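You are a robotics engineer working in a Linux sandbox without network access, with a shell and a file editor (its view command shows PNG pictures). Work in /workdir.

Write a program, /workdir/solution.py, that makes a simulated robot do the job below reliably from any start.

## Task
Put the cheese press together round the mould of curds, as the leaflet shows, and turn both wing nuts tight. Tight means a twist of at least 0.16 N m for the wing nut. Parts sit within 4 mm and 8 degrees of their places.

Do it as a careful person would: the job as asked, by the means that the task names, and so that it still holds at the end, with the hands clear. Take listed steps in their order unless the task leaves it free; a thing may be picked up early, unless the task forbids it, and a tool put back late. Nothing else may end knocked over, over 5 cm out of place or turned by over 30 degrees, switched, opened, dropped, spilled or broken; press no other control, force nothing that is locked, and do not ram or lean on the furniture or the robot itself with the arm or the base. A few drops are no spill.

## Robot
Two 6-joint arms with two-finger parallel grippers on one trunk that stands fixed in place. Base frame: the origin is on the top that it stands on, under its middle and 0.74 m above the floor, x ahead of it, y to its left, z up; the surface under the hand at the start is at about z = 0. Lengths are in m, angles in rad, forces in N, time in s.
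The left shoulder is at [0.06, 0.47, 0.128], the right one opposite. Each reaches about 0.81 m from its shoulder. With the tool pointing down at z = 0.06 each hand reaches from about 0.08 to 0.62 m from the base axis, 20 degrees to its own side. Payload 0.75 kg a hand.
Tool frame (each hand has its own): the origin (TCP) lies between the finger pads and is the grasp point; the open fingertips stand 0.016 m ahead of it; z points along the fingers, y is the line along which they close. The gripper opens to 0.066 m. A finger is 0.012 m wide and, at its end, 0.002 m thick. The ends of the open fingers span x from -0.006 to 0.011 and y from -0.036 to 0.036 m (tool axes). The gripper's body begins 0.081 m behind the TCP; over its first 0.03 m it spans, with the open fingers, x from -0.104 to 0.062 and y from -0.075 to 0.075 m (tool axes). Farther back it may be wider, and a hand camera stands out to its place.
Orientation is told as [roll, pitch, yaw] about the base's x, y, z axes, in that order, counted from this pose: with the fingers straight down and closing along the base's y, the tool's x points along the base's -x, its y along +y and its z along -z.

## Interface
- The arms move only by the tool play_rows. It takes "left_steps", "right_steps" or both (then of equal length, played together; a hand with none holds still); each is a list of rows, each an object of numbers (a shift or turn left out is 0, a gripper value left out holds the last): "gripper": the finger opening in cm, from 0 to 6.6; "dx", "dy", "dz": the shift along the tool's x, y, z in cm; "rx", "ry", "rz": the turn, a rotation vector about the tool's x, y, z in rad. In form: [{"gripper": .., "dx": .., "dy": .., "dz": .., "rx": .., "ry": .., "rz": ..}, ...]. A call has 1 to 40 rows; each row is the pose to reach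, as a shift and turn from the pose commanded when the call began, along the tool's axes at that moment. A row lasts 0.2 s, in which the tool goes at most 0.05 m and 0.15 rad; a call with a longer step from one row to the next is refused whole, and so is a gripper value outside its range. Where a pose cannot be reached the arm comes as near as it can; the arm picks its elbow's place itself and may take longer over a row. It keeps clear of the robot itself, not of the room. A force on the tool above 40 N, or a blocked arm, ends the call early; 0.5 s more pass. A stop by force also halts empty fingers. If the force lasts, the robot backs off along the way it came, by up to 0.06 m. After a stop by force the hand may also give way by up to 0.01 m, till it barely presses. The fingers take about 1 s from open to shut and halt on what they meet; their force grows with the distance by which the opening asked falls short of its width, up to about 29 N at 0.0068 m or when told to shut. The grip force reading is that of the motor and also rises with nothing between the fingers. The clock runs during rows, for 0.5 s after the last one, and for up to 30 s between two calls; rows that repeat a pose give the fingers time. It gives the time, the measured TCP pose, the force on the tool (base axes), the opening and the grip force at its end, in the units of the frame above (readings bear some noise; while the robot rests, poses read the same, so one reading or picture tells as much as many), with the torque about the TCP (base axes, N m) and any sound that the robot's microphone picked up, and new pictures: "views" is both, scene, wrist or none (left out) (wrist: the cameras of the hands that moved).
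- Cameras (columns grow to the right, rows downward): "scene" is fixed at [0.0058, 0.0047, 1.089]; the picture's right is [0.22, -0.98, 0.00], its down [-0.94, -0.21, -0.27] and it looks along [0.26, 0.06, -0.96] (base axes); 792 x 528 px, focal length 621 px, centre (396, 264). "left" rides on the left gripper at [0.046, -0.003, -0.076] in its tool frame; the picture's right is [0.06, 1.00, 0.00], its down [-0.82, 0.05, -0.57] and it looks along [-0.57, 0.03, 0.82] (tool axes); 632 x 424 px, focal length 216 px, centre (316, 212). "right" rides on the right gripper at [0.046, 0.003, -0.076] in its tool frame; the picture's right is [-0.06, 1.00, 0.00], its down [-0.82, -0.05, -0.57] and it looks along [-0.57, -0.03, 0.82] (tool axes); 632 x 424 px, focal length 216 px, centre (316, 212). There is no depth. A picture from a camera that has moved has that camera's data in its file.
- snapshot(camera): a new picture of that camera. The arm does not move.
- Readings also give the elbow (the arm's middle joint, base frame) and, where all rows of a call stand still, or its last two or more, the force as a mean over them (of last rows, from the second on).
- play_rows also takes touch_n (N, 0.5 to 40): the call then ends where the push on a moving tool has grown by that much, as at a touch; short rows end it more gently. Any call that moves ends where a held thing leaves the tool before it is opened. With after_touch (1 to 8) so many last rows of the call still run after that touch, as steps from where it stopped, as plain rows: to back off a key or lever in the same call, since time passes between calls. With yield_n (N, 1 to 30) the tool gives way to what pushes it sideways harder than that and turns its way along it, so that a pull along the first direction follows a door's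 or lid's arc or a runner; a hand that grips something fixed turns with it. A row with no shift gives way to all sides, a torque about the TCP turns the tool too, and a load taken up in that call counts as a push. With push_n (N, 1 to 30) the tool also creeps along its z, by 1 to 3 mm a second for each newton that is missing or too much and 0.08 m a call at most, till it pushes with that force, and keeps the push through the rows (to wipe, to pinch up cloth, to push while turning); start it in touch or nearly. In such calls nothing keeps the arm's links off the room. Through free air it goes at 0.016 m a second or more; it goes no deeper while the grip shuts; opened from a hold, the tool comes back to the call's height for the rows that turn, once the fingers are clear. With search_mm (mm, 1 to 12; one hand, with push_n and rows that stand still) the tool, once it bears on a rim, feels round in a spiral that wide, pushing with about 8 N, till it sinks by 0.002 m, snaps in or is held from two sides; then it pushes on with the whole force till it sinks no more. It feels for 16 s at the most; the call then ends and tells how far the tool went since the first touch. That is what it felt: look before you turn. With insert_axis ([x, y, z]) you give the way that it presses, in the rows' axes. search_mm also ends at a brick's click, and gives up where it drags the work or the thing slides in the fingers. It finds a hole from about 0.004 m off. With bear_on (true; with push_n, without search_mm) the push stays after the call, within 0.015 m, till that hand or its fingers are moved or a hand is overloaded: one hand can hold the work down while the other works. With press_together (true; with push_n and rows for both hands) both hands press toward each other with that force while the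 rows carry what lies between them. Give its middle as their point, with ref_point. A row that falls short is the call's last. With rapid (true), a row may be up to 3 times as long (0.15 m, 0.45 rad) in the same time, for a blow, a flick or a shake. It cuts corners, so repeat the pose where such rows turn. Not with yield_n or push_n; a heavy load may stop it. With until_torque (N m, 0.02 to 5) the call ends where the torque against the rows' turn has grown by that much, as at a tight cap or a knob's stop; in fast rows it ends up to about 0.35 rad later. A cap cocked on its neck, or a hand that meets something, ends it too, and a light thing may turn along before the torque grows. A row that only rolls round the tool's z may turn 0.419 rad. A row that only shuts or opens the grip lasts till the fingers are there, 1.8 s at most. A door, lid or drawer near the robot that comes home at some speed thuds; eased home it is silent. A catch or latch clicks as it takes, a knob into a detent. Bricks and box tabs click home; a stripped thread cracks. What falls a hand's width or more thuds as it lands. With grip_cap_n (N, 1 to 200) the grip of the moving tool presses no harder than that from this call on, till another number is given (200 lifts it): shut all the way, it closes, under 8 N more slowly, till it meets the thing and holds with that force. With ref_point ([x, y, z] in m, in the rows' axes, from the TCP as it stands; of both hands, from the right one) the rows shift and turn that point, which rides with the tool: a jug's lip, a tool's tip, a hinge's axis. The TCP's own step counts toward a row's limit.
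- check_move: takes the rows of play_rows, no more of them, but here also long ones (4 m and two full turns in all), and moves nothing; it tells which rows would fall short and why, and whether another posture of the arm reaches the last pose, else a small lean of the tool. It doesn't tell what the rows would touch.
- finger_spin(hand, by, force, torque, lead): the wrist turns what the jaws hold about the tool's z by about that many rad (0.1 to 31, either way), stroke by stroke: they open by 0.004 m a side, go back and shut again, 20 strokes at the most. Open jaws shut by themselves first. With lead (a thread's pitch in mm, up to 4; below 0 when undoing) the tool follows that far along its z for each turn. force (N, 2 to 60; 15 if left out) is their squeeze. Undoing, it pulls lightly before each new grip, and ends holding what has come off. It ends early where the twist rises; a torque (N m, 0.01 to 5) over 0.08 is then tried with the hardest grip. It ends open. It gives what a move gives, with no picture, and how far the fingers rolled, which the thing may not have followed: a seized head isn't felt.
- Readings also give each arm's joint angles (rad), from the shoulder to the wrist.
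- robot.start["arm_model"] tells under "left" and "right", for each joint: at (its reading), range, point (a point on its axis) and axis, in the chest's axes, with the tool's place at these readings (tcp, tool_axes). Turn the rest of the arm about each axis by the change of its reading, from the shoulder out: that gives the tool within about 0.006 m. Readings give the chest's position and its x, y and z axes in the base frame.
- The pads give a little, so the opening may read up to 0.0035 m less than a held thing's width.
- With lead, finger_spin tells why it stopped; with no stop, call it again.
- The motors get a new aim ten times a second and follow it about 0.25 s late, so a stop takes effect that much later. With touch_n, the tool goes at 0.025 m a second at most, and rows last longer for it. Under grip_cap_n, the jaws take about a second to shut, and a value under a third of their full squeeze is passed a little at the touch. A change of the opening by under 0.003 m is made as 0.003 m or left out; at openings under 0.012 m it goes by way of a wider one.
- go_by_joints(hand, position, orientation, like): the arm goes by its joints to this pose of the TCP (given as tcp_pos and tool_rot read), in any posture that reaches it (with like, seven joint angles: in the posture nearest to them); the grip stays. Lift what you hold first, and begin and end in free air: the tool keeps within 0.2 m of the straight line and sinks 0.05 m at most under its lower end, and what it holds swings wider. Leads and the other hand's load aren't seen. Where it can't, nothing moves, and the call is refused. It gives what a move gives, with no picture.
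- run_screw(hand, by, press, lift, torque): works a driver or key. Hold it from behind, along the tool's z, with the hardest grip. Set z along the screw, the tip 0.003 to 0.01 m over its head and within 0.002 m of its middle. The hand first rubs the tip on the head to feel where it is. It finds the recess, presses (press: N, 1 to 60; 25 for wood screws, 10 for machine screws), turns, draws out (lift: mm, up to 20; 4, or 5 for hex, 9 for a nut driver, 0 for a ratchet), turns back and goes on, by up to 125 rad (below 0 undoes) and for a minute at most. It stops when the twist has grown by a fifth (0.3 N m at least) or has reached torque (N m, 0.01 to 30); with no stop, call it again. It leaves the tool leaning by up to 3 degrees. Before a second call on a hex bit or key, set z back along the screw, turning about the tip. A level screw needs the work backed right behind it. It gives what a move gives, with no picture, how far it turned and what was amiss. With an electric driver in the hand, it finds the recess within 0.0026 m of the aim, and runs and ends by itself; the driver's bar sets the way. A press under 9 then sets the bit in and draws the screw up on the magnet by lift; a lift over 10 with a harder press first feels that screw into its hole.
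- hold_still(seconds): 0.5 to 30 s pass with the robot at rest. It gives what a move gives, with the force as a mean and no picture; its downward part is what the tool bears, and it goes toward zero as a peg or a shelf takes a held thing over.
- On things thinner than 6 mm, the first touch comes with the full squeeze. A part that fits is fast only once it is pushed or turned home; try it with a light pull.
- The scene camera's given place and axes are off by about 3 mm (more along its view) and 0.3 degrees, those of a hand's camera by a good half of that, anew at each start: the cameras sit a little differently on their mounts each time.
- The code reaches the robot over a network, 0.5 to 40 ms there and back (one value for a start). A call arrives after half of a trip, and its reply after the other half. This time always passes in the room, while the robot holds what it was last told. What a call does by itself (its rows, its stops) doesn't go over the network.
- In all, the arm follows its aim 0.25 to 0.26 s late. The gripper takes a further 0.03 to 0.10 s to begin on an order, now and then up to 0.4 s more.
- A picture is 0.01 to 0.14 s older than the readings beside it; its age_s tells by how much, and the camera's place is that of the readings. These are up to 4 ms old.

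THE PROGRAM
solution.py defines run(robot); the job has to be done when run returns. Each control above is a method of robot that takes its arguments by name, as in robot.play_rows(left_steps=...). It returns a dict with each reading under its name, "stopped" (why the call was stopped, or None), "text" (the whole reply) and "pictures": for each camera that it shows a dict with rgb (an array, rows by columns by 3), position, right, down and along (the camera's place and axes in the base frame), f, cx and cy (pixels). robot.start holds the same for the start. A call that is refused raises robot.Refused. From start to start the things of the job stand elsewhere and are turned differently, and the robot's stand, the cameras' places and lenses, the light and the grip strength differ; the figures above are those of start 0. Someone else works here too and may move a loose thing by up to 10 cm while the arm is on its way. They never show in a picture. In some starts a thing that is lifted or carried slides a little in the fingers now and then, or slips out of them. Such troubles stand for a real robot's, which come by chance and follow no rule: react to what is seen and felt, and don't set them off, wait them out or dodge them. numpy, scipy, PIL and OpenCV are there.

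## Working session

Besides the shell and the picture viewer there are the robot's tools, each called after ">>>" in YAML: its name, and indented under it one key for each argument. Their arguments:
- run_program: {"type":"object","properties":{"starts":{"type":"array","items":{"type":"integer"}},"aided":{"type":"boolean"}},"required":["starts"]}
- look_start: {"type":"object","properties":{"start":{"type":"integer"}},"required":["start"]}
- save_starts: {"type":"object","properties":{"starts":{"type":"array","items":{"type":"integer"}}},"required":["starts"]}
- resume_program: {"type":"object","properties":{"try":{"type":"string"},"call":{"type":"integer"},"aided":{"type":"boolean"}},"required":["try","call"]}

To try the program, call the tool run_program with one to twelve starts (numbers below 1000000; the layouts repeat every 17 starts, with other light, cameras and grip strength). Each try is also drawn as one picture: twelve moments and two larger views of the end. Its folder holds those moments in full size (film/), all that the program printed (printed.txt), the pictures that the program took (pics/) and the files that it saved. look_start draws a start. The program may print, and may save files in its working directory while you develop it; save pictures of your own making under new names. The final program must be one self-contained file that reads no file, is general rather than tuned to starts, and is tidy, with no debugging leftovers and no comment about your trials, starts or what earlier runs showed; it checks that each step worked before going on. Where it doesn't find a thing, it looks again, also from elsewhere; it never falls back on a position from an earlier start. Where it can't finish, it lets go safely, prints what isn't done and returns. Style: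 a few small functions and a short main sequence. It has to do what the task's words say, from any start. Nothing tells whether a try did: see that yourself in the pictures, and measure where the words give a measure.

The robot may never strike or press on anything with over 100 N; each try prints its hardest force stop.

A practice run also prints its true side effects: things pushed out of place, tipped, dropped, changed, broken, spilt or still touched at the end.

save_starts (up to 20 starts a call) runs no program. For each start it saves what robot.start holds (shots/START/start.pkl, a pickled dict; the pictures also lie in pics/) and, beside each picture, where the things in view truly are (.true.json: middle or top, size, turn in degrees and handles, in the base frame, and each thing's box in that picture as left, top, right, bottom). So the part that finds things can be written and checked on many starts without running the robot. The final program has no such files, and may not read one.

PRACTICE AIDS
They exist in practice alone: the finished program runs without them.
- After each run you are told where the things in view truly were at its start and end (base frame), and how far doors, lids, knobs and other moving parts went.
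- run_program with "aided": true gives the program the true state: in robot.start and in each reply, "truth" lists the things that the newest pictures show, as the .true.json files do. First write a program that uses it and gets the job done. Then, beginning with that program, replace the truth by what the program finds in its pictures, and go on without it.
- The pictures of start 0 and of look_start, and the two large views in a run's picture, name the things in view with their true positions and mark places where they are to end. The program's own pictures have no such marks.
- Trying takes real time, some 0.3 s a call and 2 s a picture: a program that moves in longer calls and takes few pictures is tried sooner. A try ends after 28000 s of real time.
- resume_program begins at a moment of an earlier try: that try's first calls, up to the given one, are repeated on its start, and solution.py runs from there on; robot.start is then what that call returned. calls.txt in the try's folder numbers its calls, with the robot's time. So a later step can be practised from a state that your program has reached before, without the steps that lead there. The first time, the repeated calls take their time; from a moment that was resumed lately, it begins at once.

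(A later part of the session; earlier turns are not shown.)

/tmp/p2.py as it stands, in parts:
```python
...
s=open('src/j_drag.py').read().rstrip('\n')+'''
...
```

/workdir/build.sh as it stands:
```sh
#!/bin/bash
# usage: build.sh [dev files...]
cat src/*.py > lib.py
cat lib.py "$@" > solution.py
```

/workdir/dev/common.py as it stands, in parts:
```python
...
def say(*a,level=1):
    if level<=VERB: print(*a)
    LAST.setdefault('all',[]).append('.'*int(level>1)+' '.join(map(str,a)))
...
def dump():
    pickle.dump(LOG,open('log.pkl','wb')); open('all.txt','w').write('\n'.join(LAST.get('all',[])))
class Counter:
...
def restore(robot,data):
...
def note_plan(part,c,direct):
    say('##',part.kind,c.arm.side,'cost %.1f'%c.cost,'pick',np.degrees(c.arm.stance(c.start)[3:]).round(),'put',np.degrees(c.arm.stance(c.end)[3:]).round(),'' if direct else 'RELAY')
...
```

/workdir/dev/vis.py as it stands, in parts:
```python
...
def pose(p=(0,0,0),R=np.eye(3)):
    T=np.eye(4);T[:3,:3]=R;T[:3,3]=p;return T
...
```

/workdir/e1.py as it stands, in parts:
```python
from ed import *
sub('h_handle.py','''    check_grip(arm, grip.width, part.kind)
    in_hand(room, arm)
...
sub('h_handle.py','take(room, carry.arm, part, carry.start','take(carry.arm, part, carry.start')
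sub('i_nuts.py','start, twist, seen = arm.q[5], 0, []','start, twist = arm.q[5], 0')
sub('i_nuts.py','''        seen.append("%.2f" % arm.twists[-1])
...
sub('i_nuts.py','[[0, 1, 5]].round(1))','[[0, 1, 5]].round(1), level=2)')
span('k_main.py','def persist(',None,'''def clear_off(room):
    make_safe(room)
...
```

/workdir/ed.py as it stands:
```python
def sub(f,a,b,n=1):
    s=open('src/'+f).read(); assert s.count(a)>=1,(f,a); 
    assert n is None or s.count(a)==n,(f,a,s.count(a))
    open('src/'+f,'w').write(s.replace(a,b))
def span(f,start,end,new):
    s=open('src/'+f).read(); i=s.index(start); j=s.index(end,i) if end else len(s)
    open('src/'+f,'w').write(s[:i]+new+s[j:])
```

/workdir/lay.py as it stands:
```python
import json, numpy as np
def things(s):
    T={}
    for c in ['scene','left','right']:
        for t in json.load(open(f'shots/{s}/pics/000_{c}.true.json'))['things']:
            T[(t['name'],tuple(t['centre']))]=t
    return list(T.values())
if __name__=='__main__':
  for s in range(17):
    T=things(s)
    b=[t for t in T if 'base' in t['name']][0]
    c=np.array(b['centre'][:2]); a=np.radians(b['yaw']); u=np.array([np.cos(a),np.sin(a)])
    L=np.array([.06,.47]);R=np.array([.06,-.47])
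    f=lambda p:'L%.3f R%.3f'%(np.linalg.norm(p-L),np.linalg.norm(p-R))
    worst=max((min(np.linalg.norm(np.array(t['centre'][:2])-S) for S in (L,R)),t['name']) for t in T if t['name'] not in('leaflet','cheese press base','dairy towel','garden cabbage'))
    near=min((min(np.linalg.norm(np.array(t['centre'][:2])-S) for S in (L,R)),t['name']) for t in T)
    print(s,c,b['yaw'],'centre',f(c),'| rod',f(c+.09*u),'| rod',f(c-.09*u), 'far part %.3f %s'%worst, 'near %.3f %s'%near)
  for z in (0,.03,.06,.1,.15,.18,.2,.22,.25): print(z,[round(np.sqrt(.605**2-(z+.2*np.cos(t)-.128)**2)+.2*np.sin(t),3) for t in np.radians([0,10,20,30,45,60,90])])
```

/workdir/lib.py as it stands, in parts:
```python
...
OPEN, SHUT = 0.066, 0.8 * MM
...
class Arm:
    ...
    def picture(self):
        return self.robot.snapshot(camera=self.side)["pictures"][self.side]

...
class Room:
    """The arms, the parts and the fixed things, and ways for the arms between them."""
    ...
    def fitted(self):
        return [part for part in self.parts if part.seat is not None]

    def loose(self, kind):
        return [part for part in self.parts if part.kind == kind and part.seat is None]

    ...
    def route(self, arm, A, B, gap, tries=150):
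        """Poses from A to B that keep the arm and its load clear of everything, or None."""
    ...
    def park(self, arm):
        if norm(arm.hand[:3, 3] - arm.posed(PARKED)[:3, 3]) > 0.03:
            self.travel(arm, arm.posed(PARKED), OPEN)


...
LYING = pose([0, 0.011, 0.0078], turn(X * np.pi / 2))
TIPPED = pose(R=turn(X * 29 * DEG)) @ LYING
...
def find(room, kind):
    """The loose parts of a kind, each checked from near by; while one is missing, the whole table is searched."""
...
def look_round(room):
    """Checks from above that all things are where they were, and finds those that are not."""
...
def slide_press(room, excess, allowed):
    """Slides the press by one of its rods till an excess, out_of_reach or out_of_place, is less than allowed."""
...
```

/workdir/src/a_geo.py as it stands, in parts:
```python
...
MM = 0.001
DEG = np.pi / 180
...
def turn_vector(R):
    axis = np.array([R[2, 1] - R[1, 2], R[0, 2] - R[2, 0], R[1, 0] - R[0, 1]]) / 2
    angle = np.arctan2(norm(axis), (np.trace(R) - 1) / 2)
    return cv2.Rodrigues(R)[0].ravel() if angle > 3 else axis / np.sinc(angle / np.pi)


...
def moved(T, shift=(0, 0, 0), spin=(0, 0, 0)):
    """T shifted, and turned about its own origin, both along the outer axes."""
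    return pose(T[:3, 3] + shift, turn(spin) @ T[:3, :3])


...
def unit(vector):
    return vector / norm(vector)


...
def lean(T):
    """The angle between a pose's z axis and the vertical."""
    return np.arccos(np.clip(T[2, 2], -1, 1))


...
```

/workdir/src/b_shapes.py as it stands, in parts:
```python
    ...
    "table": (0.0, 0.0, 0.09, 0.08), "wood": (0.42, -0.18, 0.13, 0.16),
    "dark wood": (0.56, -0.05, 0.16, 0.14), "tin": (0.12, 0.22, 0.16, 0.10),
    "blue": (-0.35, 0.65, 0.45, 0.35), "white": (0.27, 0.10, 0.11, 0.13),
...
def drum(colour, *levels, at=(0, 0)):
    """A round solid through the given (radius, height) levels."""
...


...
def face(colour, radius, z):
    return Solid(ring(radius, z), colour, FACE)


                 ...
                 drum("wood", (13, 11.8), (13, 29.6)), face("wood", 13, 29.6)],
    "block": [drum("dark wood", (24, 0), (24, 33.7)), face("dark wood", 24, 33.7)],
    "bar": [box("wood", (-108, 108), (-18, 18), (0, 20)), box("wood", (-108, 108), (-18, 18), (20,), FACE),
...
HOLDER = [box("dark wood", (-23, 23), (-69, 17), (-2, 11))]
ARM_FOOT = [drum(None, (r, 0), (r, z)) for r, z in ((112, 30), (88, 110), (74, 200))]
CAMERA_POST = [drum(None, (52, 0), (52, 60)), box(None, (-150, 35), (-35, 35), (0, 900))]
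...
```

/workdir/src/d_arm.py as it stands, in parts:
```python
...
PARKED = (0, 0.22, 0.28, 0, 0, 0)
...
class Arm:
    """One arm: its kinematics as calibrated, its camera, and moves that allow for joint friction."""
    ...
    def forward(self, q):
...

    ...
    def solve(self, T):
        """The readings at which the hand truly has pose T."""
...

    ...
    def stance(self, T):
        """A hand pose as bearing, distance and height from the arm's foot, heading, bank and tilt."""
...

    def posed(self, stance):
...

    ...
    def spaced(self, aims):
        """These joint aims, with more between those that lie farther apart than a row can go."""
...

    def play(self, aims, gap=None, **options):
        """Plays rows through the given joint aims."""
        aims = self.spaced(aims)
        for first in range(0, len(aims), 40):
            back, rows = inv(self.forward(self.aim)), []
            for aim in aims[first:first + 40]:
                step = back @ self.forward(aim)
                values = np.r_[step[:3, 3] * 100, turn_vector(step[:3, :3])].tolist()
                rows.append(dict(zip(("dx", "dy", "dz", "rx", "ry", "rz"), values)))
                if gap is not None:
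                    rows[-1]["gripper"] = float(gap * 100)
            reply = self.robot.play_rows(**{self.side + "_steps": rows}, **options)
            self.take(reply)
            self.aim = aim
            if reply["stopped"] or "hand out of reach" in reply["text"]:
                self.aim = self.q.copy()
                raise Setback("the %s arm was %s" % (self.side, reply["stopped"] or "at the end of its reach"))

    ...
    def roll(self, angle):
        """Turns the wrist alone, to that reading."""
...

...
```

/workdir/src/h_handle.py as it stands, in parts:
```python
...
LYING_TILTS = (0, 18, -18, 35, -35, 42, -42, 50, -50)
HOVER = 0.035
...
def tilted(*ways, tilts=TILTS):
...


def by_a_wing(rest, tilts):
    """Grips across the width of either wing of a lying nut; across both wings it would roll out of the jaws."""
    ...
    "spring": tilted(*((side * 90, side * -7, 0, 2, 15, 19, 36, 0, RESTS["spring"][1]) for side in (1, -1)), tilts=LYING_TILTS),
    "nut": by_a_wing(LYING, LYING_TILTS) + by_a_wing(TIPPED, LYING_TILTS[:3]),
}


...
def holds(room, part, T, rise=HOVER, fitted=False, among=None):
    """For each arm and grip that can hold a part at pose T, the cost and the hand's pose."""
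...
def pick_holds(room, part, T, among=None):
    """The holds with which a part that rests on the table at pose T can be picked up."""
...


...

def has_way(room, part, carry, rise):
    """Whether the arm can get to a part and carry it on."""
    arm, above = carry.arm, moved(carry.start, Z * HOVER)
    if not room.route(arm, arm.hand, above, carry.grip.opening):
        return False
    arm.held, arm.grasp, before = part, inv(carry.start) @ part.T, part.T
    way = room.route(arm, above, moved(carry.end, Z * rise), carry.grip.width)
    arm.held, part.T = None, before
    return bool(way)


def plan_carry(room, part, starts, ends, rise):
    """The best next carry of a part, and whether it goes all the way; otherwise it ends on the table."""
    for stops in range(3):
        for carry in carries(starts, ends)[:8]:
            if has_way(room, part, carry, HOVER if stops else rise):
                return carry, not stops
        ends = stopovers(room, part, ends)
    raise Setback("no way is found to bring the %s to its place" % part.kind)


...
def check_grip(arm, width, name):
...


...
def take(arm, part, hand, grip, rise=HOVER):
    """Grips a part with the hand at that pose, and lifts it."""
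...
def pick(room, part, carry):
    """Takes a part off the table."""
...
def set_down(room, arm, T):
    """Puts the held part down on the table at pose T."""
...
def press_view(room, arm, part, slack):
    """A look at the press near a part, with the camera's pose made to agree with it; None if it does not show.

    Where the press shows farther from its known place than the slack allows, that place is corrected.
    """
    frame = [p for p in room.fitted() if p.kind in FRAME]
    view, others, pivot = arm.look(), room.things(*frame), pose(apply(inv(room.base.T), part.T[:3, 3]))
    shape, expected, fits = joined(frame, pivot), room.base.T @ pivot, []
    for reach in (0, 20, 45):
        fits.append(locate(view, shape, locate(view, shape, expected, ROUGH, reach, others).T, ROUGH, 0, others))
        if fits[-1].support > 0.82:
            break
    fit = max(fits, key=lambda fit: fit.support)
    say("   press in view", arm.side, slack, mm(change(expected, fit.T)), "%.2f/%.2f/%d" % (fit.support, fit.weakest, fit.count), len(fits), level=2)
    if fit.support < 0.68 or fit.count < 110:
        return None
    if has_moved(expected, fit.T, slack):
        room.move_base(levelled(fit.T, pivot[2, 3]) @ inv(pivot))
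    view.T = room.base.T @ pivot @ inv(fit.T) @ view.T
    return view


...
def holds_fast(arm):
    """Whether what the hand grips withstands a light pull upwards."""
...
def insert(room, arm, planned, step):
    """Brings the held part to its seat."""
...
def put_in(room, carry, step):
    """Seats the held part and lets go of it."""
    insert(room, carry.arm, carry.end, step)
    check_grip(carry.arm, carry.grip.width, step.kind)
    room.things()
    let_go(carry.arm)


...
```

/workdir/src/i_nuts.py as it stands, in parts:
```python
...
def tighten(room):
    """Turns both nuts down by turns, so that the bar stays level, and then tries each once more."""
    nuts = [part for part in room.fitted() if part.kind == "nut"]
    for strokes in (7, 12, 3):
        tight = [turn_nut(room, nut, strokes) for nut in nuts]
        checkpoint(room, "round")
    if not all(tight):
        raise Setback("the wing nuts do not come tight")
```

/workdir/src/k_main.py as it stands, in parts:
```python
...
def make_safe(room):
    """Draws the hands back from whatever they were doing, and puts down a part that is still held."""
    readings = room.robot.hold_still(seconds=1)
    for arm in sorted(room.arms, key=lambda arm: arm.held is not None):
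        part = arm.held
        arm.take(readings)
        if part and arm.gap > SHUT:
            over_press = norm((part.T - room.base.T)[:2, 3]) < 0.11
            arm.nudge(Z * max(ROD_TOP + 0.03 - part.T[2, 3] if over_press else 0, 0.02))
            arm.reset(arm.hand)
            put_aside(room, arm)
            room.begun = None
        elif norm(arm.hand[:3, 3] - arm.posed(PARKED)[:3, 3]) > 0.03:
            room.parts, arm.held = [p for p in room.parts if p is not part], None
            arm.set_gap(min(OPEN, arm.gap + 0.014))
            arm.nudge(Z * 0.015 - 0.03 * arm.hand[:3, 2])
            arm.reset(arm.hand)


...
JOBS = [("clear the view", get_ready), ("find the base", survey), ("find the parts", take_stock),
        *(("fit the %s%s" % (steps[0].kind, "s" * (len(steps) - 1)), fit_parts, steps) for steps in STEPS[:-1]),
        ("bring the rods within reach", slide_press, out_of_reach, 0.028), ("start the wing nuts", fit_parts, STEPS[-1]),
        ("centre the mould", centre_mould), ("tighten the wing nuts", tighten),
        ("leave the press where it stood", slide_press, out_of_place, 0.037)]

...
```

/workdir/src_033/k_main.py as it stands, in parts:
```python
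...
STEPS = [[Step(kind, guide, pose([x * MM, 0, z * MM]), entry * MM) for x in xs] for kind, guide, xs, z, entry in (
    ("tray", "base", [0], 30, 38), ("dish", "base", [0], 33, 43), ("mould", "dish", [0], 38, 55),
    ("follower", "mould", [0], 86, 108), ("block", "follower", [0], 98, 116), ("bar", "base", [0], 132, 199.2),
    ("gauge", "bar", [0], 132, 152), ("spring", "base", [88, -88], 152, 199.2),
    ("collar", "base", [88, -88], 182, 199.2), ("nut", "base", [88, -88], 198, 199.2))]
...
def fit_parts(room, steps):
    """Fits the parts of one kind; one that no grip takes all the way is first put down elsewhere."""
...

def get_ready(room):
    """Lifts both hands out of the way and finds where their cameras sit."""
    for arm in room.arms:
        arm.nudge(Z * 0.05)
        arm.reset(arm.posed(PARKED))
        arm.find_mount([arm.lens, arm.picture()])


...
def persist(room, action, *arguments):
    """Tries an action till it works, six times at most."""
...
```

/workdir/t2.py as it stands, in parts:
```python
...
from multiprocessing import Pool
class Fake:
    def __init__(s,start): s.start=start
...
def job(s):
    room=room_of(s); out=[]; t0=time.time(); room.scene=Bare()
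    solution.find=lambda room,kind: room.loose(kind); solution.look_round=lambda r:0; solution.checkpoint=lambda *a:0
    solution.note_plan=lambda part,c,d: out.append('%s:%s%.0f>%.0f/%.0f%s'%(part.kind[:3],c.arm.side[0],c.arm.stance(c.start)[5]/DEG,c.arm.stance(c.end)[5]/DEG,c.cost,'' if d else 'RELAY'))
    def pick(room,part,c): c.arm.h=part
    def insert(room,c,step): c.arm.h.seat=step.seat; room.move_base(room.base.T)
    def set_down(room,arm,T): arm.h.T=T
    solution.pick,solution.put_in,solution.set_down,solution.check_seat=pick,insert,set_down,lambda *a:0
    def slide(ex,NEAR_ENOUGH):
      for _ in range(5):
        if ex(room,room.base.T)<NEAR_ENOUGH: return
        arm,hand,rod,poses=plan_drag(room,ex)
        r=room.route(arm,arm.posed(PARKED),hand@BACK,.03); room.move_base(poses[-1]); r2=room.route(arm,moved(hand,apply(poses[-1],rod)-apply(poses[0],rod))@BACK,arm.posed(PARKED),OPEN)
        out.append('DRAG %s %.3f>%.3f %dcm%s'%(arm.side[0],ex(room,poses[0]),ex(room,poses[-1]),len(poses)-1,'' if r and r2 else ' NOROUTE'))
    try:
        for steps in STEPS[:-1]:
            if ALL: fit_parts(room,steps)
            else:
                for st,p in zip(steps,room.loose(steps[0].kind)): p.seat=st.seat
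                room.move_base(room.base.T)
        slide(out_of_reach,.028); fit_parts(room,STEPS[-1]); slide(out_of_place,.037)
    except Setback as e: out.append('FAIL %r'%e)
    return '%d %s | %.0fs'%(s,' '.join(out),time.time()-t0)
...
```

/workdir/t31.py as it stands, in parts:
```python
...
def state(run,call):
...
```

```bash
cd /workdir && cp -r src src_043 && python - <<'P'
import sys; sys.path.insert(0,'/workdir')
from ed import *
sub('b_shapes.py','((112, 30), (88, 110), (74, 200))','((112, 30), (100, 90), (70, 200))')
sub('b_shapes.py','"dark wood": (0.56, -0.05, 0.16, 0.14)','"dark wood": (0.56, -0.14, 0.17, 0.22)')
sub('b_shapes.py','[drum("dark wood", (24, 0), (24, 33.7)), face("dark wood", 24, 33.7)]','[drum("dark wood", (24, 0), (24, 32), (22, 34)), face("dark wood", 24, 32)]')
sub('h_handle.py','fit.support < 0.68','fit.support < 0.6')
span('d_arm.py','    def play(self','            self.take(reply)','''    def rows(self, aims, gap):
        """Joint aims, with an opening if one is given, as the rows that the robot takes."""
        back, rows, spin = inv(self.forward(self.aim)), [], np.zeros(3)
        for aim in aims:
            step = back @ self.forward(aim)
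            last, spin = spin, turn_vector(step[:3, :3])
            if norm(spin - last) > np.pi:
                spin -= 2 * np.pi * unit(spin)
            rows.append(dict(zip(("dx", "dy", "dz", "rx", "ry", "rz"), np.r_[step[:3, 3] * 100, spin].tolist())))
            if gap is not None:
                rows[-1]["gripper"] = float(gap * 100)
        return {self.side + "_steps": rows}

    def accepts(self, poses, gap):
        """Whether the robot, which keeps its own distance from its body, would take the hand through these poses."""
        aims = [self.solve(T) for T in poses[::-1 - len(poses) // 40][::-1]]
        return "fall short" not in self.robot.check_move(**self.rows(aims, gap))["text"]

    def play(self, aims, gap=None, **options):
        """Plays rows through the given joint aims."""
        aims = self.spaced(aims)
        for first in range(0, len(aims), 40):
            reply = self.robot.play_rows(**self.rows(aims[first:first + 40], gap), **options)
''')
sub('d_arm.py','''            self.take(reply)
            self.aim = aim
''','''            self.take(reply)
            self.aim = aims[first:first + 40][-1]
''')
span('h_handle.py','def has_way','def plan_carry','''def has_way(room, part, carry, rise):
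    """Whether the arm can get to a part, with a little to spare towards its own foot, and carry it on."""
    arm, above = carry.arm, moved(carry.start, Z * HOVER)
    spare = 4 * MM * unit((arm.shoulder - above[:3, 3]) * [1, 1, 0])
    way = room.route(arm, arm.hand, above, carry.grip.opening)
    if not (way and arm.accepts(way + [moved(above, spare), moved(carry.start, spare)], carry.grip.opening)):
        return False
    arm.held, arm.grasp, before = part, inv(carry.start) @ part.T, part.T
    way = room.route(arm, above, moved(carry.end, Z * rise), carry.grip.width)
    arm.held, part.T = None, before
    return bool(way)


''')
sub('h_handle.py','''    "nut": by_a_wing(LYING, LYING_TILTS) + by_a_wing(TIPPED, LYING_TILTS[:3]),
''','''    "nut": by_a_wing(LYING, LYING_TILTS) + by_a_wing(TIPPED, LYING_TILTS[:3])
    + tilted(*((90 - side * 90, 0, side * 5.3, 0.5, 10, 11.8, 32, 0, LYING) for side in (1, -1)), tilts=LYING_TILTS),
''')
sub('i_nuts.py','''    nuts = [part for part in room.fitted() if part.kind == "nut"]
''','''    nuts = [part for part in room.fitted() if part.kind == "nut"]
    slide_press(room, out_of_reach, 0.027)
''')
sub('k_main.py','''def get_ready(room):''','''def start_nuts(room):
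    """Starts both nuts on their rods, for which a hand has to be able to stand upright over each."""
    slide_press(room, out_of_reach, 0.02)
    fit_parts(room, STEPS[-1])


def get_ready(room):''')
sub('k_main.py','''        ("bring the rods within reach", slide_press, out_of_reach, 0.028), ("start the wing nuts", fit_parts, STEPS[-1]),
        ("centre the mould", centre_mould), ("tighten the wing nuts", tighten),
''','''        ("start the wing nuts", start_nuts), ("centre the mould", centre_mould), ("tighten the wing nuts", tighten),
''')
P
sed -i 's/slide(out_of_reach,.028)/slide(out_of_reach,.02)/; s/^class Fake:/solution.Arm.accepts=lambda *a: True\nclass Fake:/' t2.py
cat > dev/e17.py <<'P'
_acc=Arm.accepts
def acc(self,poses,gap):
    ok=_acc(self,poses,gap); s=self.stance(poses[-1]); say('   accepts',self.side,ok,'d %.3f'%s[1],np.degrees(s[3:]).round(),'' if ok else self.robot.last['text'][:130],len(poses)); return ok
Arm.accepts=acc
def run(robot):
    robot=Counter(robot); LAST['limit']=4
    try:
        if 'STATE' in globals():
            robot.n=CALL0; room=restore(robot,STATE); jobs=[JOBS[-4]]
        else:
            room=LAST['room']=Room(robot); jobs=JOBS[1:3]+[JOBS[-4]]; get_ready(room)
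            a=room.arms[0]; q=a.aim[5]; a.roll(-2); print(a.q[5]); a.roll(2); print(a.q[5]); a.roll(q); print(a.q[5])
        left=list(itertools.dropwhile(lambda job: persist(room,*job[1:]),jobs)); persist(room,clear_off)
        print('NOT DONE' if left else 'done',*[j[0] for j in left[:1]])
    except SystemError as e: print('GAVE UP',e)
    finally: dump()
P
./build.sh dev/common.py dev/e17.py; cat > t37.py <<'P'
from t31 import *
room=state('043_start42',964)
for a in room.arms: a.q=a.solve(a.posed(PARKED))
for p in room.loose('nut'):
    print(p.T[:3,3],lean(p.T)/DEG)
    H=pick_holds(room,p,p.T)
    for (a,g),(c,h) in sorted(H.items(),key=lambda x:x[1][0]): print('  ',a.side,'%.1f'%c,'w %.1f'%(g.width*1e3),'d %.3f'%a.stance(h)[1],np.degrees(a.stance(h)[3:]).round(),bool(room.route(a,a.hand,moved(h,Z*HOVER),g.opening)))
P
python t37.py
```

```text
[ 0.18 -0.41  0.01] 90.0
   right 1.5 w 11.8 d 0.139 [-12.   0. -35.] True
   right 2.1 w 11.8 d 0.140 [-12.   0. -42.] True
   right 4.3 w 11.8 d 0.136 [-12.   0. -18.] True
   right 5.4 w 10.3 d 0.146 [112.  -0.  50.] True
```

```bash
cd /workdir && head -5 t26.py && (python t26.py > /tmp/t26.txt 2>&1; python t2.py all > /tmp/t2.txt 2>&1) > /dev/null 2>&1 &
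sleep 2
```

```text
# scene-finding regression over the saved starts
from t2 import *
def job(s):
    st=pickle.load(open(f'shots/{s}/start.pkl','rb')); room=Room(Fake(st)); tr=[(NAMES[t['name']],t) for t in things(s) if t['name'] in NAMES]
    solution.note_seen=lambda room,view,part,score: setattr(part,'score',score)
```

>>> run_program:
  starts: [42,25]
  aided: true

```text
start 42: the program ran to its end; ended at 722 s after 409 calls; force stops 0; side effects: cp nut0 is still touched; picture: runs/045_start42/film.png
truly, at the start (base frame, m): cheese press base middle [0.326, -0.056, 0.1], turned 171.0 degrees; drip tray middle [0.449, 0.131, 0.007], turned -104.0 degrees; draining dish middle [0.282, 0.133, 0.011], turned -72.0 degrees; curd mould middle [0.281, -0.317, 0.035], turned -81.0 degrees; wooden follower middle [0.428, -0.238, 0.015], turned 2.0 degrees; pusher block middle [0.08, -0.286, 0.017], turned 102.0 degrees; pressure bar middle [0.162, -0.074, 0.01], turned -90.0 degrees; pressure gauge middle [0.355, 0.275, 0.036], turned -90.0 degrees; press spring middle [0.089, 0.231, 0.015], turned -39.0 degrees; brass collar middle [0.1, 0.275, 0.004], turned -11.0 degrees; press spring middle [0.372, -0.468, 0.015], turned 125.0 degrees; brass collar middle [0.084, -0.04, 0.004], turned -153.0 degrees; wing nut middle [0.174, 0.113, 0.008], turned 139.0 degrees; wing nut middle [0.187, -0.42, 0.008], turned 12.0 degrees; leaflet middle [0.644, -0.071, 0.133], turned -89.0 degrees
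truly, at the end (base frame, m): cheese press base middle [0.278, -0.1, 0.118], turned -166.0 degrees; drip tray middle [0.449, 0.131, 0.007], turned -104.0 degrees; draining dish middle [0.282, 0.133, 0.011], turned -72.0 degrees; curd mould middle [0.281, -0.317, 0.035], turned -81.0 degrees; wooden follower middle [0.428, -0.238, 0.015], turned 2.0 degrees; pusher block middle [0.08, -0.286, 0.017], turned 102.0 degrees; pressure bar middle [0.162, -0.074, 0.01], turned -90.0 degrees; pressure gauge middle [0.355, 0.275, 0.036], turned -90.0 degrees; press spring middle [0.089, 0.231, 0.015], turned -39.0 degrees; brass collar middle [0.1, 0.275, 0.004], turned -11.0 degrees; press spring middle [0.372, -0.468, 0.015], turned 125.0 degrees; brass collar middle [0.084, -0.04, 0.004], turned -153.0 degrees; wing nut middle [0.215, -0.115, 0.243], turned -73.0 degrees; wing nut middle [0.187, -0.42, 0.008], turned 12.0 degrees
-1.9812370681284082
1.9839481027536594
0.011757854516607498
Setback: the nut is not in the fingers as it should be
Setback: there is nowhere to put the nut down
Setback: there is nowhere to put the nut down
Setback: there is nowhere to put the nut down
Setback: there is nowhere to put the nut down
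GAVE UP too many setbacks

start 25: the program ran to its end; ended at 540 s after 196 calls; force stops 0; side effects: none; picture: runs/045_start25/film.png
truly, at the start (base frame, m): cheese press base middle [0.326, -0.056, 0.1], turned 171.0 degrees; drip tray middle [0.449, 0.131, 0.007], turned -104.0 degrees; draining dish middle [0.282, 0.133, 0.011], turned -72.0 degrees; curd mould middle [0.281, -0.317, 0.035], turned -81.0 degrees; wooden follower middle [0.428, -0.238, 0.015], turned 2.0 degrees; pusher block middle [0.08, -0.286, 0.017], turned 102.0 degrees; pressure bar middle [0.162, -0.074, 0.01], turned -90.0 degrees; pressure gauge middle [0.355, 0.275, 0.036], turned -90.0 degrees; press spring middle [0.089, 0.231, 0.015], turned -39.0 degrees; brass collar middle [0.1, 0.275, 0.004], turned -11.0 degrees; press spring middle [0.372, -0.468, 0.015], turned 125.0 degrees; brass collar middle [0.084, -0.04, 0.004], turned -153.0 degrees; wing nut middle [0.174, 0.113, 0.008], turned 139.0 degrees; wing nut middle [0.187, -0.42, 0.008], turned 12.0 degrees; leaflet middle [0.644, -0.071, 0.133], turned -89.0 degrees
truly, at the end (base frame, m): cheese press base middle [0.321, -0.071, 0.1], turned 163.0 degrees; drip tray middle [0.449, 0.131, 0.007], turned -104.0 degrees; draining dish middle [0.282, 0.133, 0.011], turned -72.0 degrees; curd mould middle [0.281, -0.317, 0.035], turned -81.0 degrees; wooden follower middle [0.428, -0.238, 0.015], turned 2.0 degrees; pusher block middle [0.08, -0.286, 0.017], turned 102.0 degrees; pressure bar middle [0.162, -0.074, 0.01], turned -90.0 degrees; pressure gauge middle [0.355, 0.275, 0.036], turned -90.0 degrees; press spring middle [0.158, 0.238, 0.015], turned -38.0 degrees; brass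 collar middle [0.1, 0.275, 0.004], turned -11.0 degrees; press spring middle [0.372, -0.468, 0.015], turned 125.0 degrees; brass collar middle [0.084, -0.04, 0.004], turned -153.0 degrees; wing nut middle [0.174, 0.113, 0.008], turned 139.0 degrees; wing nut middle [0.187, -0.42, 0.008], turned 12.0 degrees; dairy towel middle [0.63, -0.47, 0.008], turned -82.0 degrees
-1.984261011238869
1.9829694060295182
0.019056977349263614
Setback: there is no room to slide the press
Setback: there is no room to slide the press
Setback: there is no room to slide the press
Setback: there is no room to slide the press
Setback: there is no room to slide the press
GAVE UP too many setbacks
```

```bash
cd /workdir; grep -v '^\.' runs/045_start42/all.txt | tail -50; echo; grep -v '^\.' runs/045_start25/all.txt | tail -20; cat /tmp/t26.txt | tail -3; cat /tmp/t2.txt
```

```text
   hauled [-1.33 -4.97  8.18] [-4.9 11.7 -0.7]
   hauled [-1.33 -4.97  8.18] [-4.9 11.7 -0.7]
## drag right 0.027 > 0.018 3 [-60.55   0.    60.  ]
   hauled [-0.94 -2.45 -1.34] [ 2.1 11.   0.3]
   hauled [-0.94 -2.45 -1.34] [ 2.1 11.   0.3]
   hauled [-0.94 -2.45 -1.34] [ 2.1 11.   0.3]
   accepts left True d 0.347 [-31.  -0.  50.]  28
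## nut left cost 10.5 pick [-31.  -0.  50.] put [170.  27. -40.] RELAY
== nut call 176 cpu 85
   accepts right True d 0.536 [-83.   0.   0.]  85
## nut right cost 2.7 pick [-83.   0.   0.] put [-8.  0.  0.] 
   believed [ 89.9  -0.6 208.7  -2.7  -2.5  54.8] true [ 91.   0. 204. 229.  51.]
   peck [0. 0.] left 7.8 [-2.5  5.1 11.7]
   rolled [-2.5  3.3  7.5] [0.07 0.39 0.15]
   pull [-0.57 -2.36  0.15] [-3.3 -9.3 -8.6]
   pull [ 0.09 -1.74  2.91] [-0.9 -1.6 -9.4]
   peck [1.8 0. ] left 8.3 [ -6.8 -11.2   5.9]
   rolled [-0.4  4.2  9.7] [-0.08  0.33  0.18]
   pull [ 3.01 -1.5   3.54] [ -4.8 -11.5 -12.2]
   pull [ 3.73 -0.91  4.36] [ -2.5 -12.4 -11.9]
   peck [0.9  1.56] left 8.3 [-5.5 -7.4 10.4]
   rolled [ 0.7  6.2 11.5] [-0.19  0.41  0.15]
   pull [ 3.47 -0.15  2.91] [ -4.2 -12.2 -12.2]
   pull [ 3.36 -0.62  3.47] [ -3.1 -11.8 -13.3]
   peck [-0.9   1.56] left 9.9 [-2.6 -2.6 11.4]
   rolled [0.7 1.7 5.9] [0.01 0.34 0.18]
   pull [ 1.08 -0.57  1.75] [ -3.6 -11.7 -12.1]
   pull [1.19 0.36 2.81] [ -0.9  -5.8 -12.7]
   peck [-1.8  0. ] left 8.0 [-1.9  5.2  8.2]
   rolled [-1.6  3.6  9. ] [-0.07  0.39  0.17]
   pull [ 1.18 -0.08  1.19] [ -3.9 -10.9 -11.8]
   pull [ 1.59 -0.2   1.99] [-1.2 -3.7 -9.7]
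   peck [-0.9  -1.56] left 8.9 [-3.6  4.  11.5]
   rolled [-1.7  4.4 10.7] [-0.27  0.29  0.11]
   pull [ 1.46 -1.51  1.62] [ -4.4 -10.9 -12.3]
   pull [ 1.61 -0.72  3.41] [ -2.6 -10.8 -12. ]
   peck [ 0.9  -1.56] left 7.7 [-3.3  3.3 13.2]
   rolled [-1.   4.9 12.1] [0.17 0.36 0.22]
   pull [ 0.33 -1.19  0.36] [ -4.6 -10.4 -11.7]
   pull [ 1.61 -0.88  1.57] [ -3.1  -9.7 -11.5]
SETBACK call 397 log 40: the nut is not in the fingers as it should be
== setback call 397 cpu 101
SETBACK call 400 log 40: there is nowhere to put the nut down
== setback call 400 cpu 102
SETBACK call 403 log 40: there is nowhere to put the nut down
== setback call 403 cpu 102
SETBACK call 406 log 40: there is nowhere to put the nut down
== setback call 406 cpu 102
SETBACK call 409 log 40: there is nowhere to put the nut down
== setback call 409 cpu 102

[0] scene spring [ 86. 231.] lean 0 score 0.19 off 3
[2] scene mould [ 244. -282.] lean 0 score 0.07 off 51
[3] near mould [ 275. -317.] lean 0 score 0.48 off 6
[7] scene tray [-76. 475.] lean 0 score 0.07 off 628
[26] scene collar [ 71. -38.] lean 0 score 0.07 off 14
== take_stock call 172 cpu 76
## drag right 0.055 > 0.028 4 [60.43  0.   60.  ]
   hauled [ 0.28 -2.37  0.56] [10.8  8.5 -0.1]
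   hauled [ 0.28 -2.37  0.56] [10.8  8.5 -0.1]
   hauled [ 0.28 -2.37  0.56] [10.8  8.5 -0.1]
SETBACK call 188 log 33: there is no room to slide the press
== setback call 188 cpu 77
SETBACK call 190 log 33: there is no room to slide the press
== setback call 190 cpu 77
SETBACK call 192 log 33: there is no room to slide the press
== setback call 192 cpu 77
SETBACK call 194 log 33: there is no room to slide the press
== setback call 194 cpu 78
SETBACK call 196 log 33: there is no room to slide the press
== setback call 196 cpu 78
0 11/14 g0.38  | 1 9/14 g  | 2 14/14 g0.37  | 3 12/14 g0.41  | 4 12/14 g0.15  | 5 12/14 g0.51  | 6 12/13 g0.36  | 7 9/14 g nut0.19 | 8 13/14 g0.41 tray0.10 | 9 12/14 g0.39  | 10 10/14 g  | 11 12/14 g0.39  | 12 13/13 g0.49  | 13 13/14 g0.50  | 14 10/14 g0.52 bar0.16 nut0.23 | 15 11/13 g tray0.12 | 16 10/14 g0.30 nut0.19 | 17 7/14 g  | 18 10/14 g nut0.34 | 19 12/14 g0.45  | 20 14/14 g0.53  | 21 12/14 g0.15  | 22 9/14 g  | 23 7/14 g  | 24 9/14 g  | 25 8/14 g0.29 nut0.23 | 26 11/14 g0.14 nut0.14 | 27 12/14 g0.52  | 28 13/14 g0.65  | 29 13/14 g0.42  | 30 12/14 g0.57  | 31 11/14 g0.28 tray0.12 | 32 10/13 g  | 33 9/14 g0.65 tray0.13
374 472 11
0 tra:l0>0/2 dis:l0>0/2 mou:r32>32/3 fol:r42>42/3 blo:l42>42/4 bar:l22>22/4 gau:l22>22/3 spr:r32>32/3 spr:l32>32/3 col:l12>12/3 col:l32>32/3 DRAG l 0.119>-0.001 16cm nut:r-0>-0/15RELAY nut:r50>-40/9RELAY nut:l-0>0/2 nut:r50>-40/10RELAY nut:l0>0/3 DRAG l 0.160>0.011 16cm | 71s
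1 tra:l32>32/4 dis:r12>12/3 mou:r22>22/3 fol:r12>12/3 blo:r12>12/4 bar:r22>22/5 gau:l78>78/7 spr:r22>22/2 spr:l42>42/3 col:r22>22/3 col:l42>42/4 DRAG l 0.169>-0.003 18cm nut:r50>-40/9RELAY nut:r-0>0/2 nut:l50>-40/10RELAY nut:r0>0/3 DRAG l 0.180>0.016 17cm | 42s
2 tra:l12>12/2 dis:r12>12/3 mou:r0>0/2 fol:r0>0/3 blo:r12>12/3 bar:r12>12/5 gau:l32>32/3 spr:r12>12/2 spr:l22>22/3 col:r0>0/2 col:l22>22/3 DRAG l 0.053>-0.002 6cm nut:l18>18/17RELAY nut:l50>-40/9RELAY nut:l-0>0/3 nut:r18>18/16RELAY nut:r50>-40/9RELAY nut:r-0>0/2 DRAG r 0.060>0.004 6cm | 83s
3 tra:l0>0/2 dis:l0>0/2 mou:r22>22/2 fol:r12>12/3 blo:r32>32/4 bar:l12>12/4 gau:l12>12/2 spr:l22>22/3 spr:r22>22/3 col:r22>22/2 col:l22>22/3 DRAG l 0.074>-0.003 8cm nut:l50>-40/9RELAY nut:l-0>0/2 nut:r50>-40/10RELAY nut:l0>0/3 DRAG l 0.080>0.006 8cm | 42s
4 tra:l0>0/2 dis:l0>0/2 mou:r22>22/3 fol:l32>32/4 blo:r42>42/4 bar:l12>12/4 gau:l22>22/3 spr:l12>12/2 spr:r22>22/3 col:l12>12/2 col:r22>22/2 DRAG r 0.047>-0.002 8cm nut:r50>-40/10RELAY nut:r-0>0/3 nut:l50>-40/10RELAY nut:l0>0/3 DRAG r 0.080>0.006 8cm | 29s
5 tra:l0>0/2 dis:l0>0/2 mou:r12>12/2 fol:l12>12/3 blo:r12>12/3 bar:l12>12/4 gau:l22>22/2 spr:l12>12/2 spr:r12>12/2 col:l12>12/2 col:r12>12/2 nut:l50>-40/9RELAY nut:l-0>0/2 nut:r50>-40/9RELAY nut:r-0>0/2 | 29s
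6 tra:l12>12/3 dis:r12>12/3 mou:r22>22/2 fol:r12>12/3 blo:r12>12/3 bar:r22>22/5 gau:l42>42/4 spr:l32>32/3 spr:r32>32/3 col:l32>32/3 col:r32>32/3 DRAG r 0.131>-0.003 15cm nut:l50>-40/10RELAY nut:r-0>0/3 nut:l50>-40/9RELAY nut:r-0>0/3 DRAG r 0.150>0.014 14cm | 30s
7 tra:l12>12/2 dis:l12>12/3 mou:r22>22/2 fol:r0>0/3 blo:r0>0/3 bar:r12>12/3 gau:l32>32/3 spr:l22>22/3 spr:r22>22/3 col:r0>0/2 col:l22>22/2 DRAG l 0.053>-0.003 6cm nut:l50>-40/9RELAY nut:l-0>0/3 nut:r-42>48/9RELAY nut:r0>0/3 DRAG l 0.060>0.004 6cm | 28s
8 tra:l0>0/2 dis:l0>0/3 mou:r0>0/2 fol:r12>12/3 blo:r0>0/3 bar:r0>0/4 gau:l32>32/3 spr:r22>22/3 spr:l22>22/3 col:l22>22/3 col:r22>22/3 DRAG r 0.059>-0.001 6cm nut:l50>-40/10RELAY nut:r0>0/3 nut:r50>-40/11RELAY nut:r-0>0/3 DRAG r 0.060>0.004 6cm | 30s
9 tra:l12>12/3 dis:r12>12/2 mou:r22>22/3 fol:r12>12/3 blo:r12>12/3 bar:r12>12/5 gau:l52>52/4 spr:r12>12/2 spr:l52>52/5 col:l42>42/3 col:r42>42/4 DRAG r 0.154>-0.003 18cm nut:r50>-40/9RELAY nut:r0>0/2 nut:l50>-40/10RELAY nut:r0>0/3 DRAG r 0.180>0.013 18cm | 31s
10 tra:l0>0/2 dis:l0>0/2 mou:r22>22/3 fol:r42>42/3 blo:r42>42/3 bar:l22>22/5 gau:l22>22/3 spr:r32>32/3 spr:l32>32/3 col:l12>12/2 col:r42>42/4 DRAG l 0.125>-0.001 16cm nut:l-42>48/9RELAY nut:l0>0/2 nut:r50>-40/10RELAY nut:l0>0/3 DRAG l 0.160>0.011 16cm | 32s
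11 tra:l0>0/2 dis:l32>32/3 mou:r12>12/3 fol:r12>12/3 blo:r12>12/3 bar:r22>22/5 gau:l32>32/3 spr:r12>12/2 spr:l42>42/3 col:r22>22/2 col:l32>32/3 DRAG l 0.142>0.001 15cm nut:l50>-40/10RELAY nut:l0>0/3 nut:r50>-40/10RELAY nut:r0>0/3 DRAG l 0.150>0.010 15cm | 27s
12 tra:l0>0/2 dis:l0>0/2 mou:l22>22/3 fol:r42>42/4 blo:r42>42/4 bar:l-15>-15/4 gau:l22>22/3 spr:l12>12/3 spr:l32>32/3 col:l22>22/3 col:l42>42/3 DRAG l 0.123>-0.005 13cm nut:r-42>48/10RELAY nut:l0>0/2 nut:l50>-40/10RELAY nut:l0>0/3 DRAG l 0.130>0.009 13cm | 29s
13 tra:l0>0/2 dis:l0>0/2 mou:r12>12/2 fol:r12>12/3 blo:r12>12/3 bar:l22>22/5 gau:l12>12/2 spr:l22>22/2 spr:r12>12/3 col:r12>12/2 col:l0>0/2 nut:l-35>-35/17RELAY nut:r50>-40/9RELAY nut:r-0>0/2 nut:l50>-40/9RELAY nut:l0>0/2 | 45s
14 tra:l0>0/2 dis:l0>0/2 mou:r12>12/2 fol:r12>12/3 blo:r12>12/3 bar:r12>12/4 gau:l12>12/2 spr:r12>12/2 spr:l42>42/4 col:l0>0/2 col:r22>22/2 nut:l50>-40/9RELAY nut:l-0>0/2 nut:r-18>-18/17RELAY nut:r50>-40/9RELAY nut:r-0>0/2 | 49s
15 tra:l0>0/2 dis:l0>0/2 mou:r12>12/3 fol:r12>12/3 blo:r12>12/4 bar:r22>22/5 FAIL Setback('no gauge can be found') | 7s
16 tra:l0>0/2 dis:l0>0/2 mou:r22>22/2 fol:r12>12/3 blo:r12>12/3 bar:l22>22/5 gau:l22>22/3 spr:l12>12/2 spr:r42>42/3 col:l22>22/3 col:r22>22/3 nut:l50>-40/9RELAY nut:r-0>0/2 nut:l-42>48/10RELAY nut:l0>0/2 | 29s
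```

View /workdir/runs/045_start42/film.png

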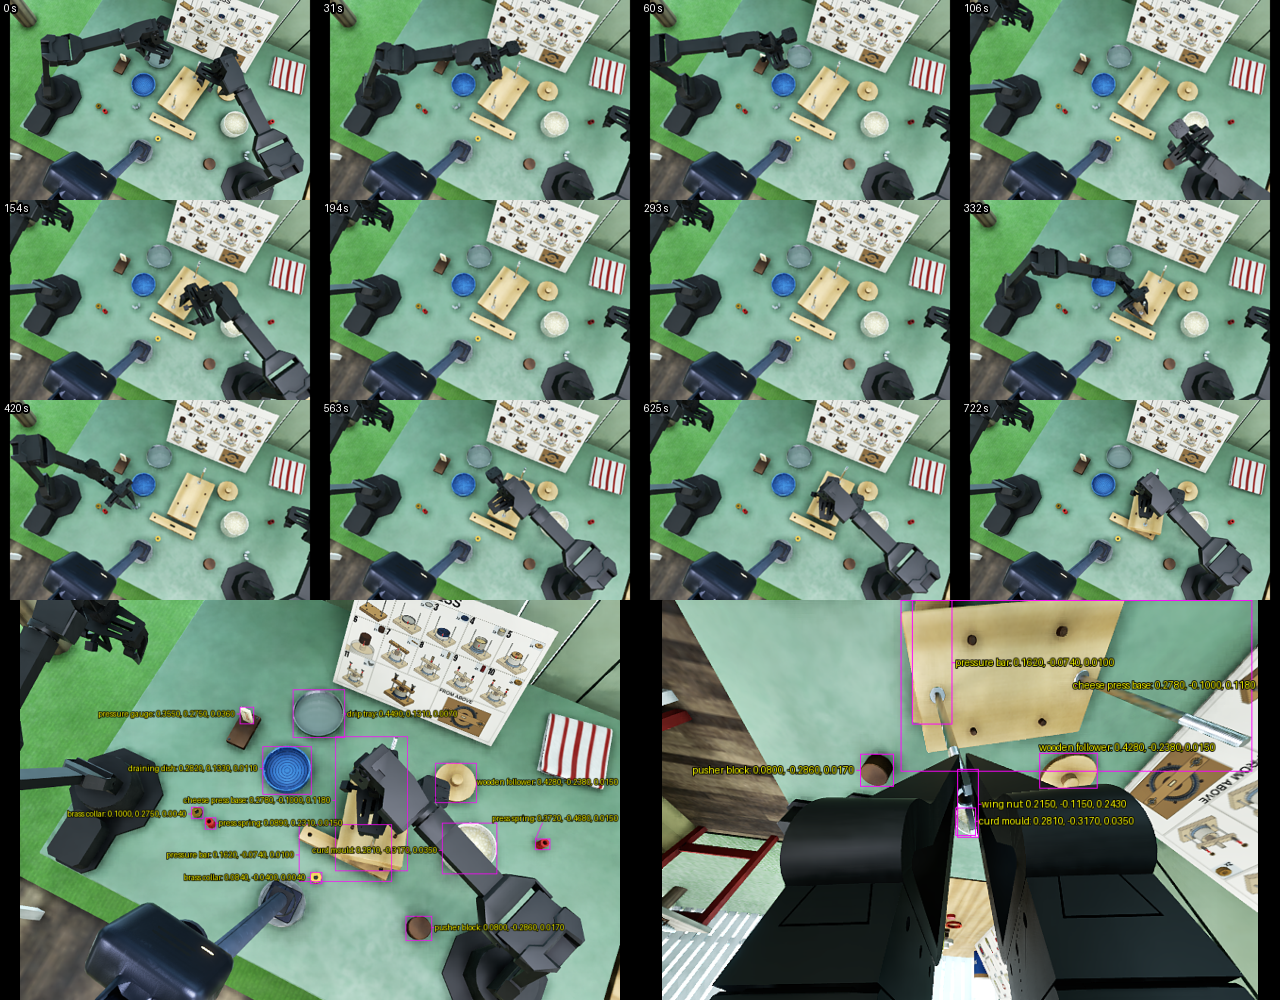

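```bash
cd /workdir && grep -n "gap" runs/045_start42/all.txt | tail -5; python - <<'P'
import sys; sys.path.insert(0,'/workdir')
from ed import *
sub('h_handle.py','''    check_grip(carry.arm, carry.grip.width, step.kind)
    room.things()
''','''    if step.kind != "nut":
        check_grip(carry.arm, carry.grip.width, step.kind)
    room.things()
''')
sub('k_main.py','''    """Draws the hands back from whatever they were doing, and puts down a part that is still held."""''','''    """Draws the hands back from whatever they were doing, and puts down a loose part that is still held."""''')
sub('k_main.py','''        if part and arm.gap > SHUT:
            over_press = norm((part.T - room.base.T)[:2, 3]) < 0.11
''','''        over_press = part and norm((part.T - room.base.T)[:2, 3]) < 0.11
        if part and arm.gap > SHUT and not (part.kind == "nut" and over_press and holds_fast(arm)):
''')
P
cat > dev/e17.py <<'P'
_acc=Arm.accepts
def acc(self,poses,gap):
    ok=_acc(self,poses,gap); s=self.stance(poses[-1]); say('   accepts',self.side,ok,'d %.3f'%s[1],np.degrees(s[3:]).round(),'' if ok else self.robot.last['text'][:130],len(poses)); return ok
Arm.accepts=acc
def shuffle(room):
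    while LAST.setdefault('n',0)<4:
        look_round(room); parts=[p for p in find(room,'nut') if lean(p.T)>1]
        if not parts: return
        for a in room.arms: room.park(a)
        part=min(parts,key=lambda p:min(norm((p.T[:3,3]-a.shoulder)[:2]) for a in room.arms))
        starts=pick_holds(room,part,part.T); ends=holds(room,part,pose([.25,-.2,.198]),HOVER,True)
        if LAST['n']: starts={k:v for k,v in starts.items() if k[1].width>.011}
        carry,all_the_way=plan_carry(room,part,starts,ends,HOVER); note_plan(part,carry,all_the_way); say('width',carry.grip.width)
        rest=carry.end@inv(carry.start)@part.T; room.failed.append((carry.arm,carry.grip)); LAST['n']+=1
        pick(room,part,carry); say('gap',carry.arm.gap); carry.arm.picture(); set_down(room,carry.arm,rest); room.failed.pop()
def run(robot):
    robot=Counter(robot); LAST['limit']=4
    try:
        room=LAST['room']=Room(robot); jobs=JOBS[:3]+[('shuffle',shuffle)]
        left=list(itertools.dropwhile(lambda job: persist(room,*job[1:]),jobs)); persist(room,clear_off)
        print('NOT DONE' if left else 'done',*[j[0] for j in left[:1]])
    except SystemError as e: print('GAVE UP',e)
    finally: dump()
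P
./build.sh dev/common.py dev/e17.py
```

```text
99:.gap 0.0094 0.0103
100:.gap 0.0094 0.0103
127:.gap 0.0151 0.0154
128:.gap 0.0151 0.0154
252:.gap 0.0027 0.0154
```

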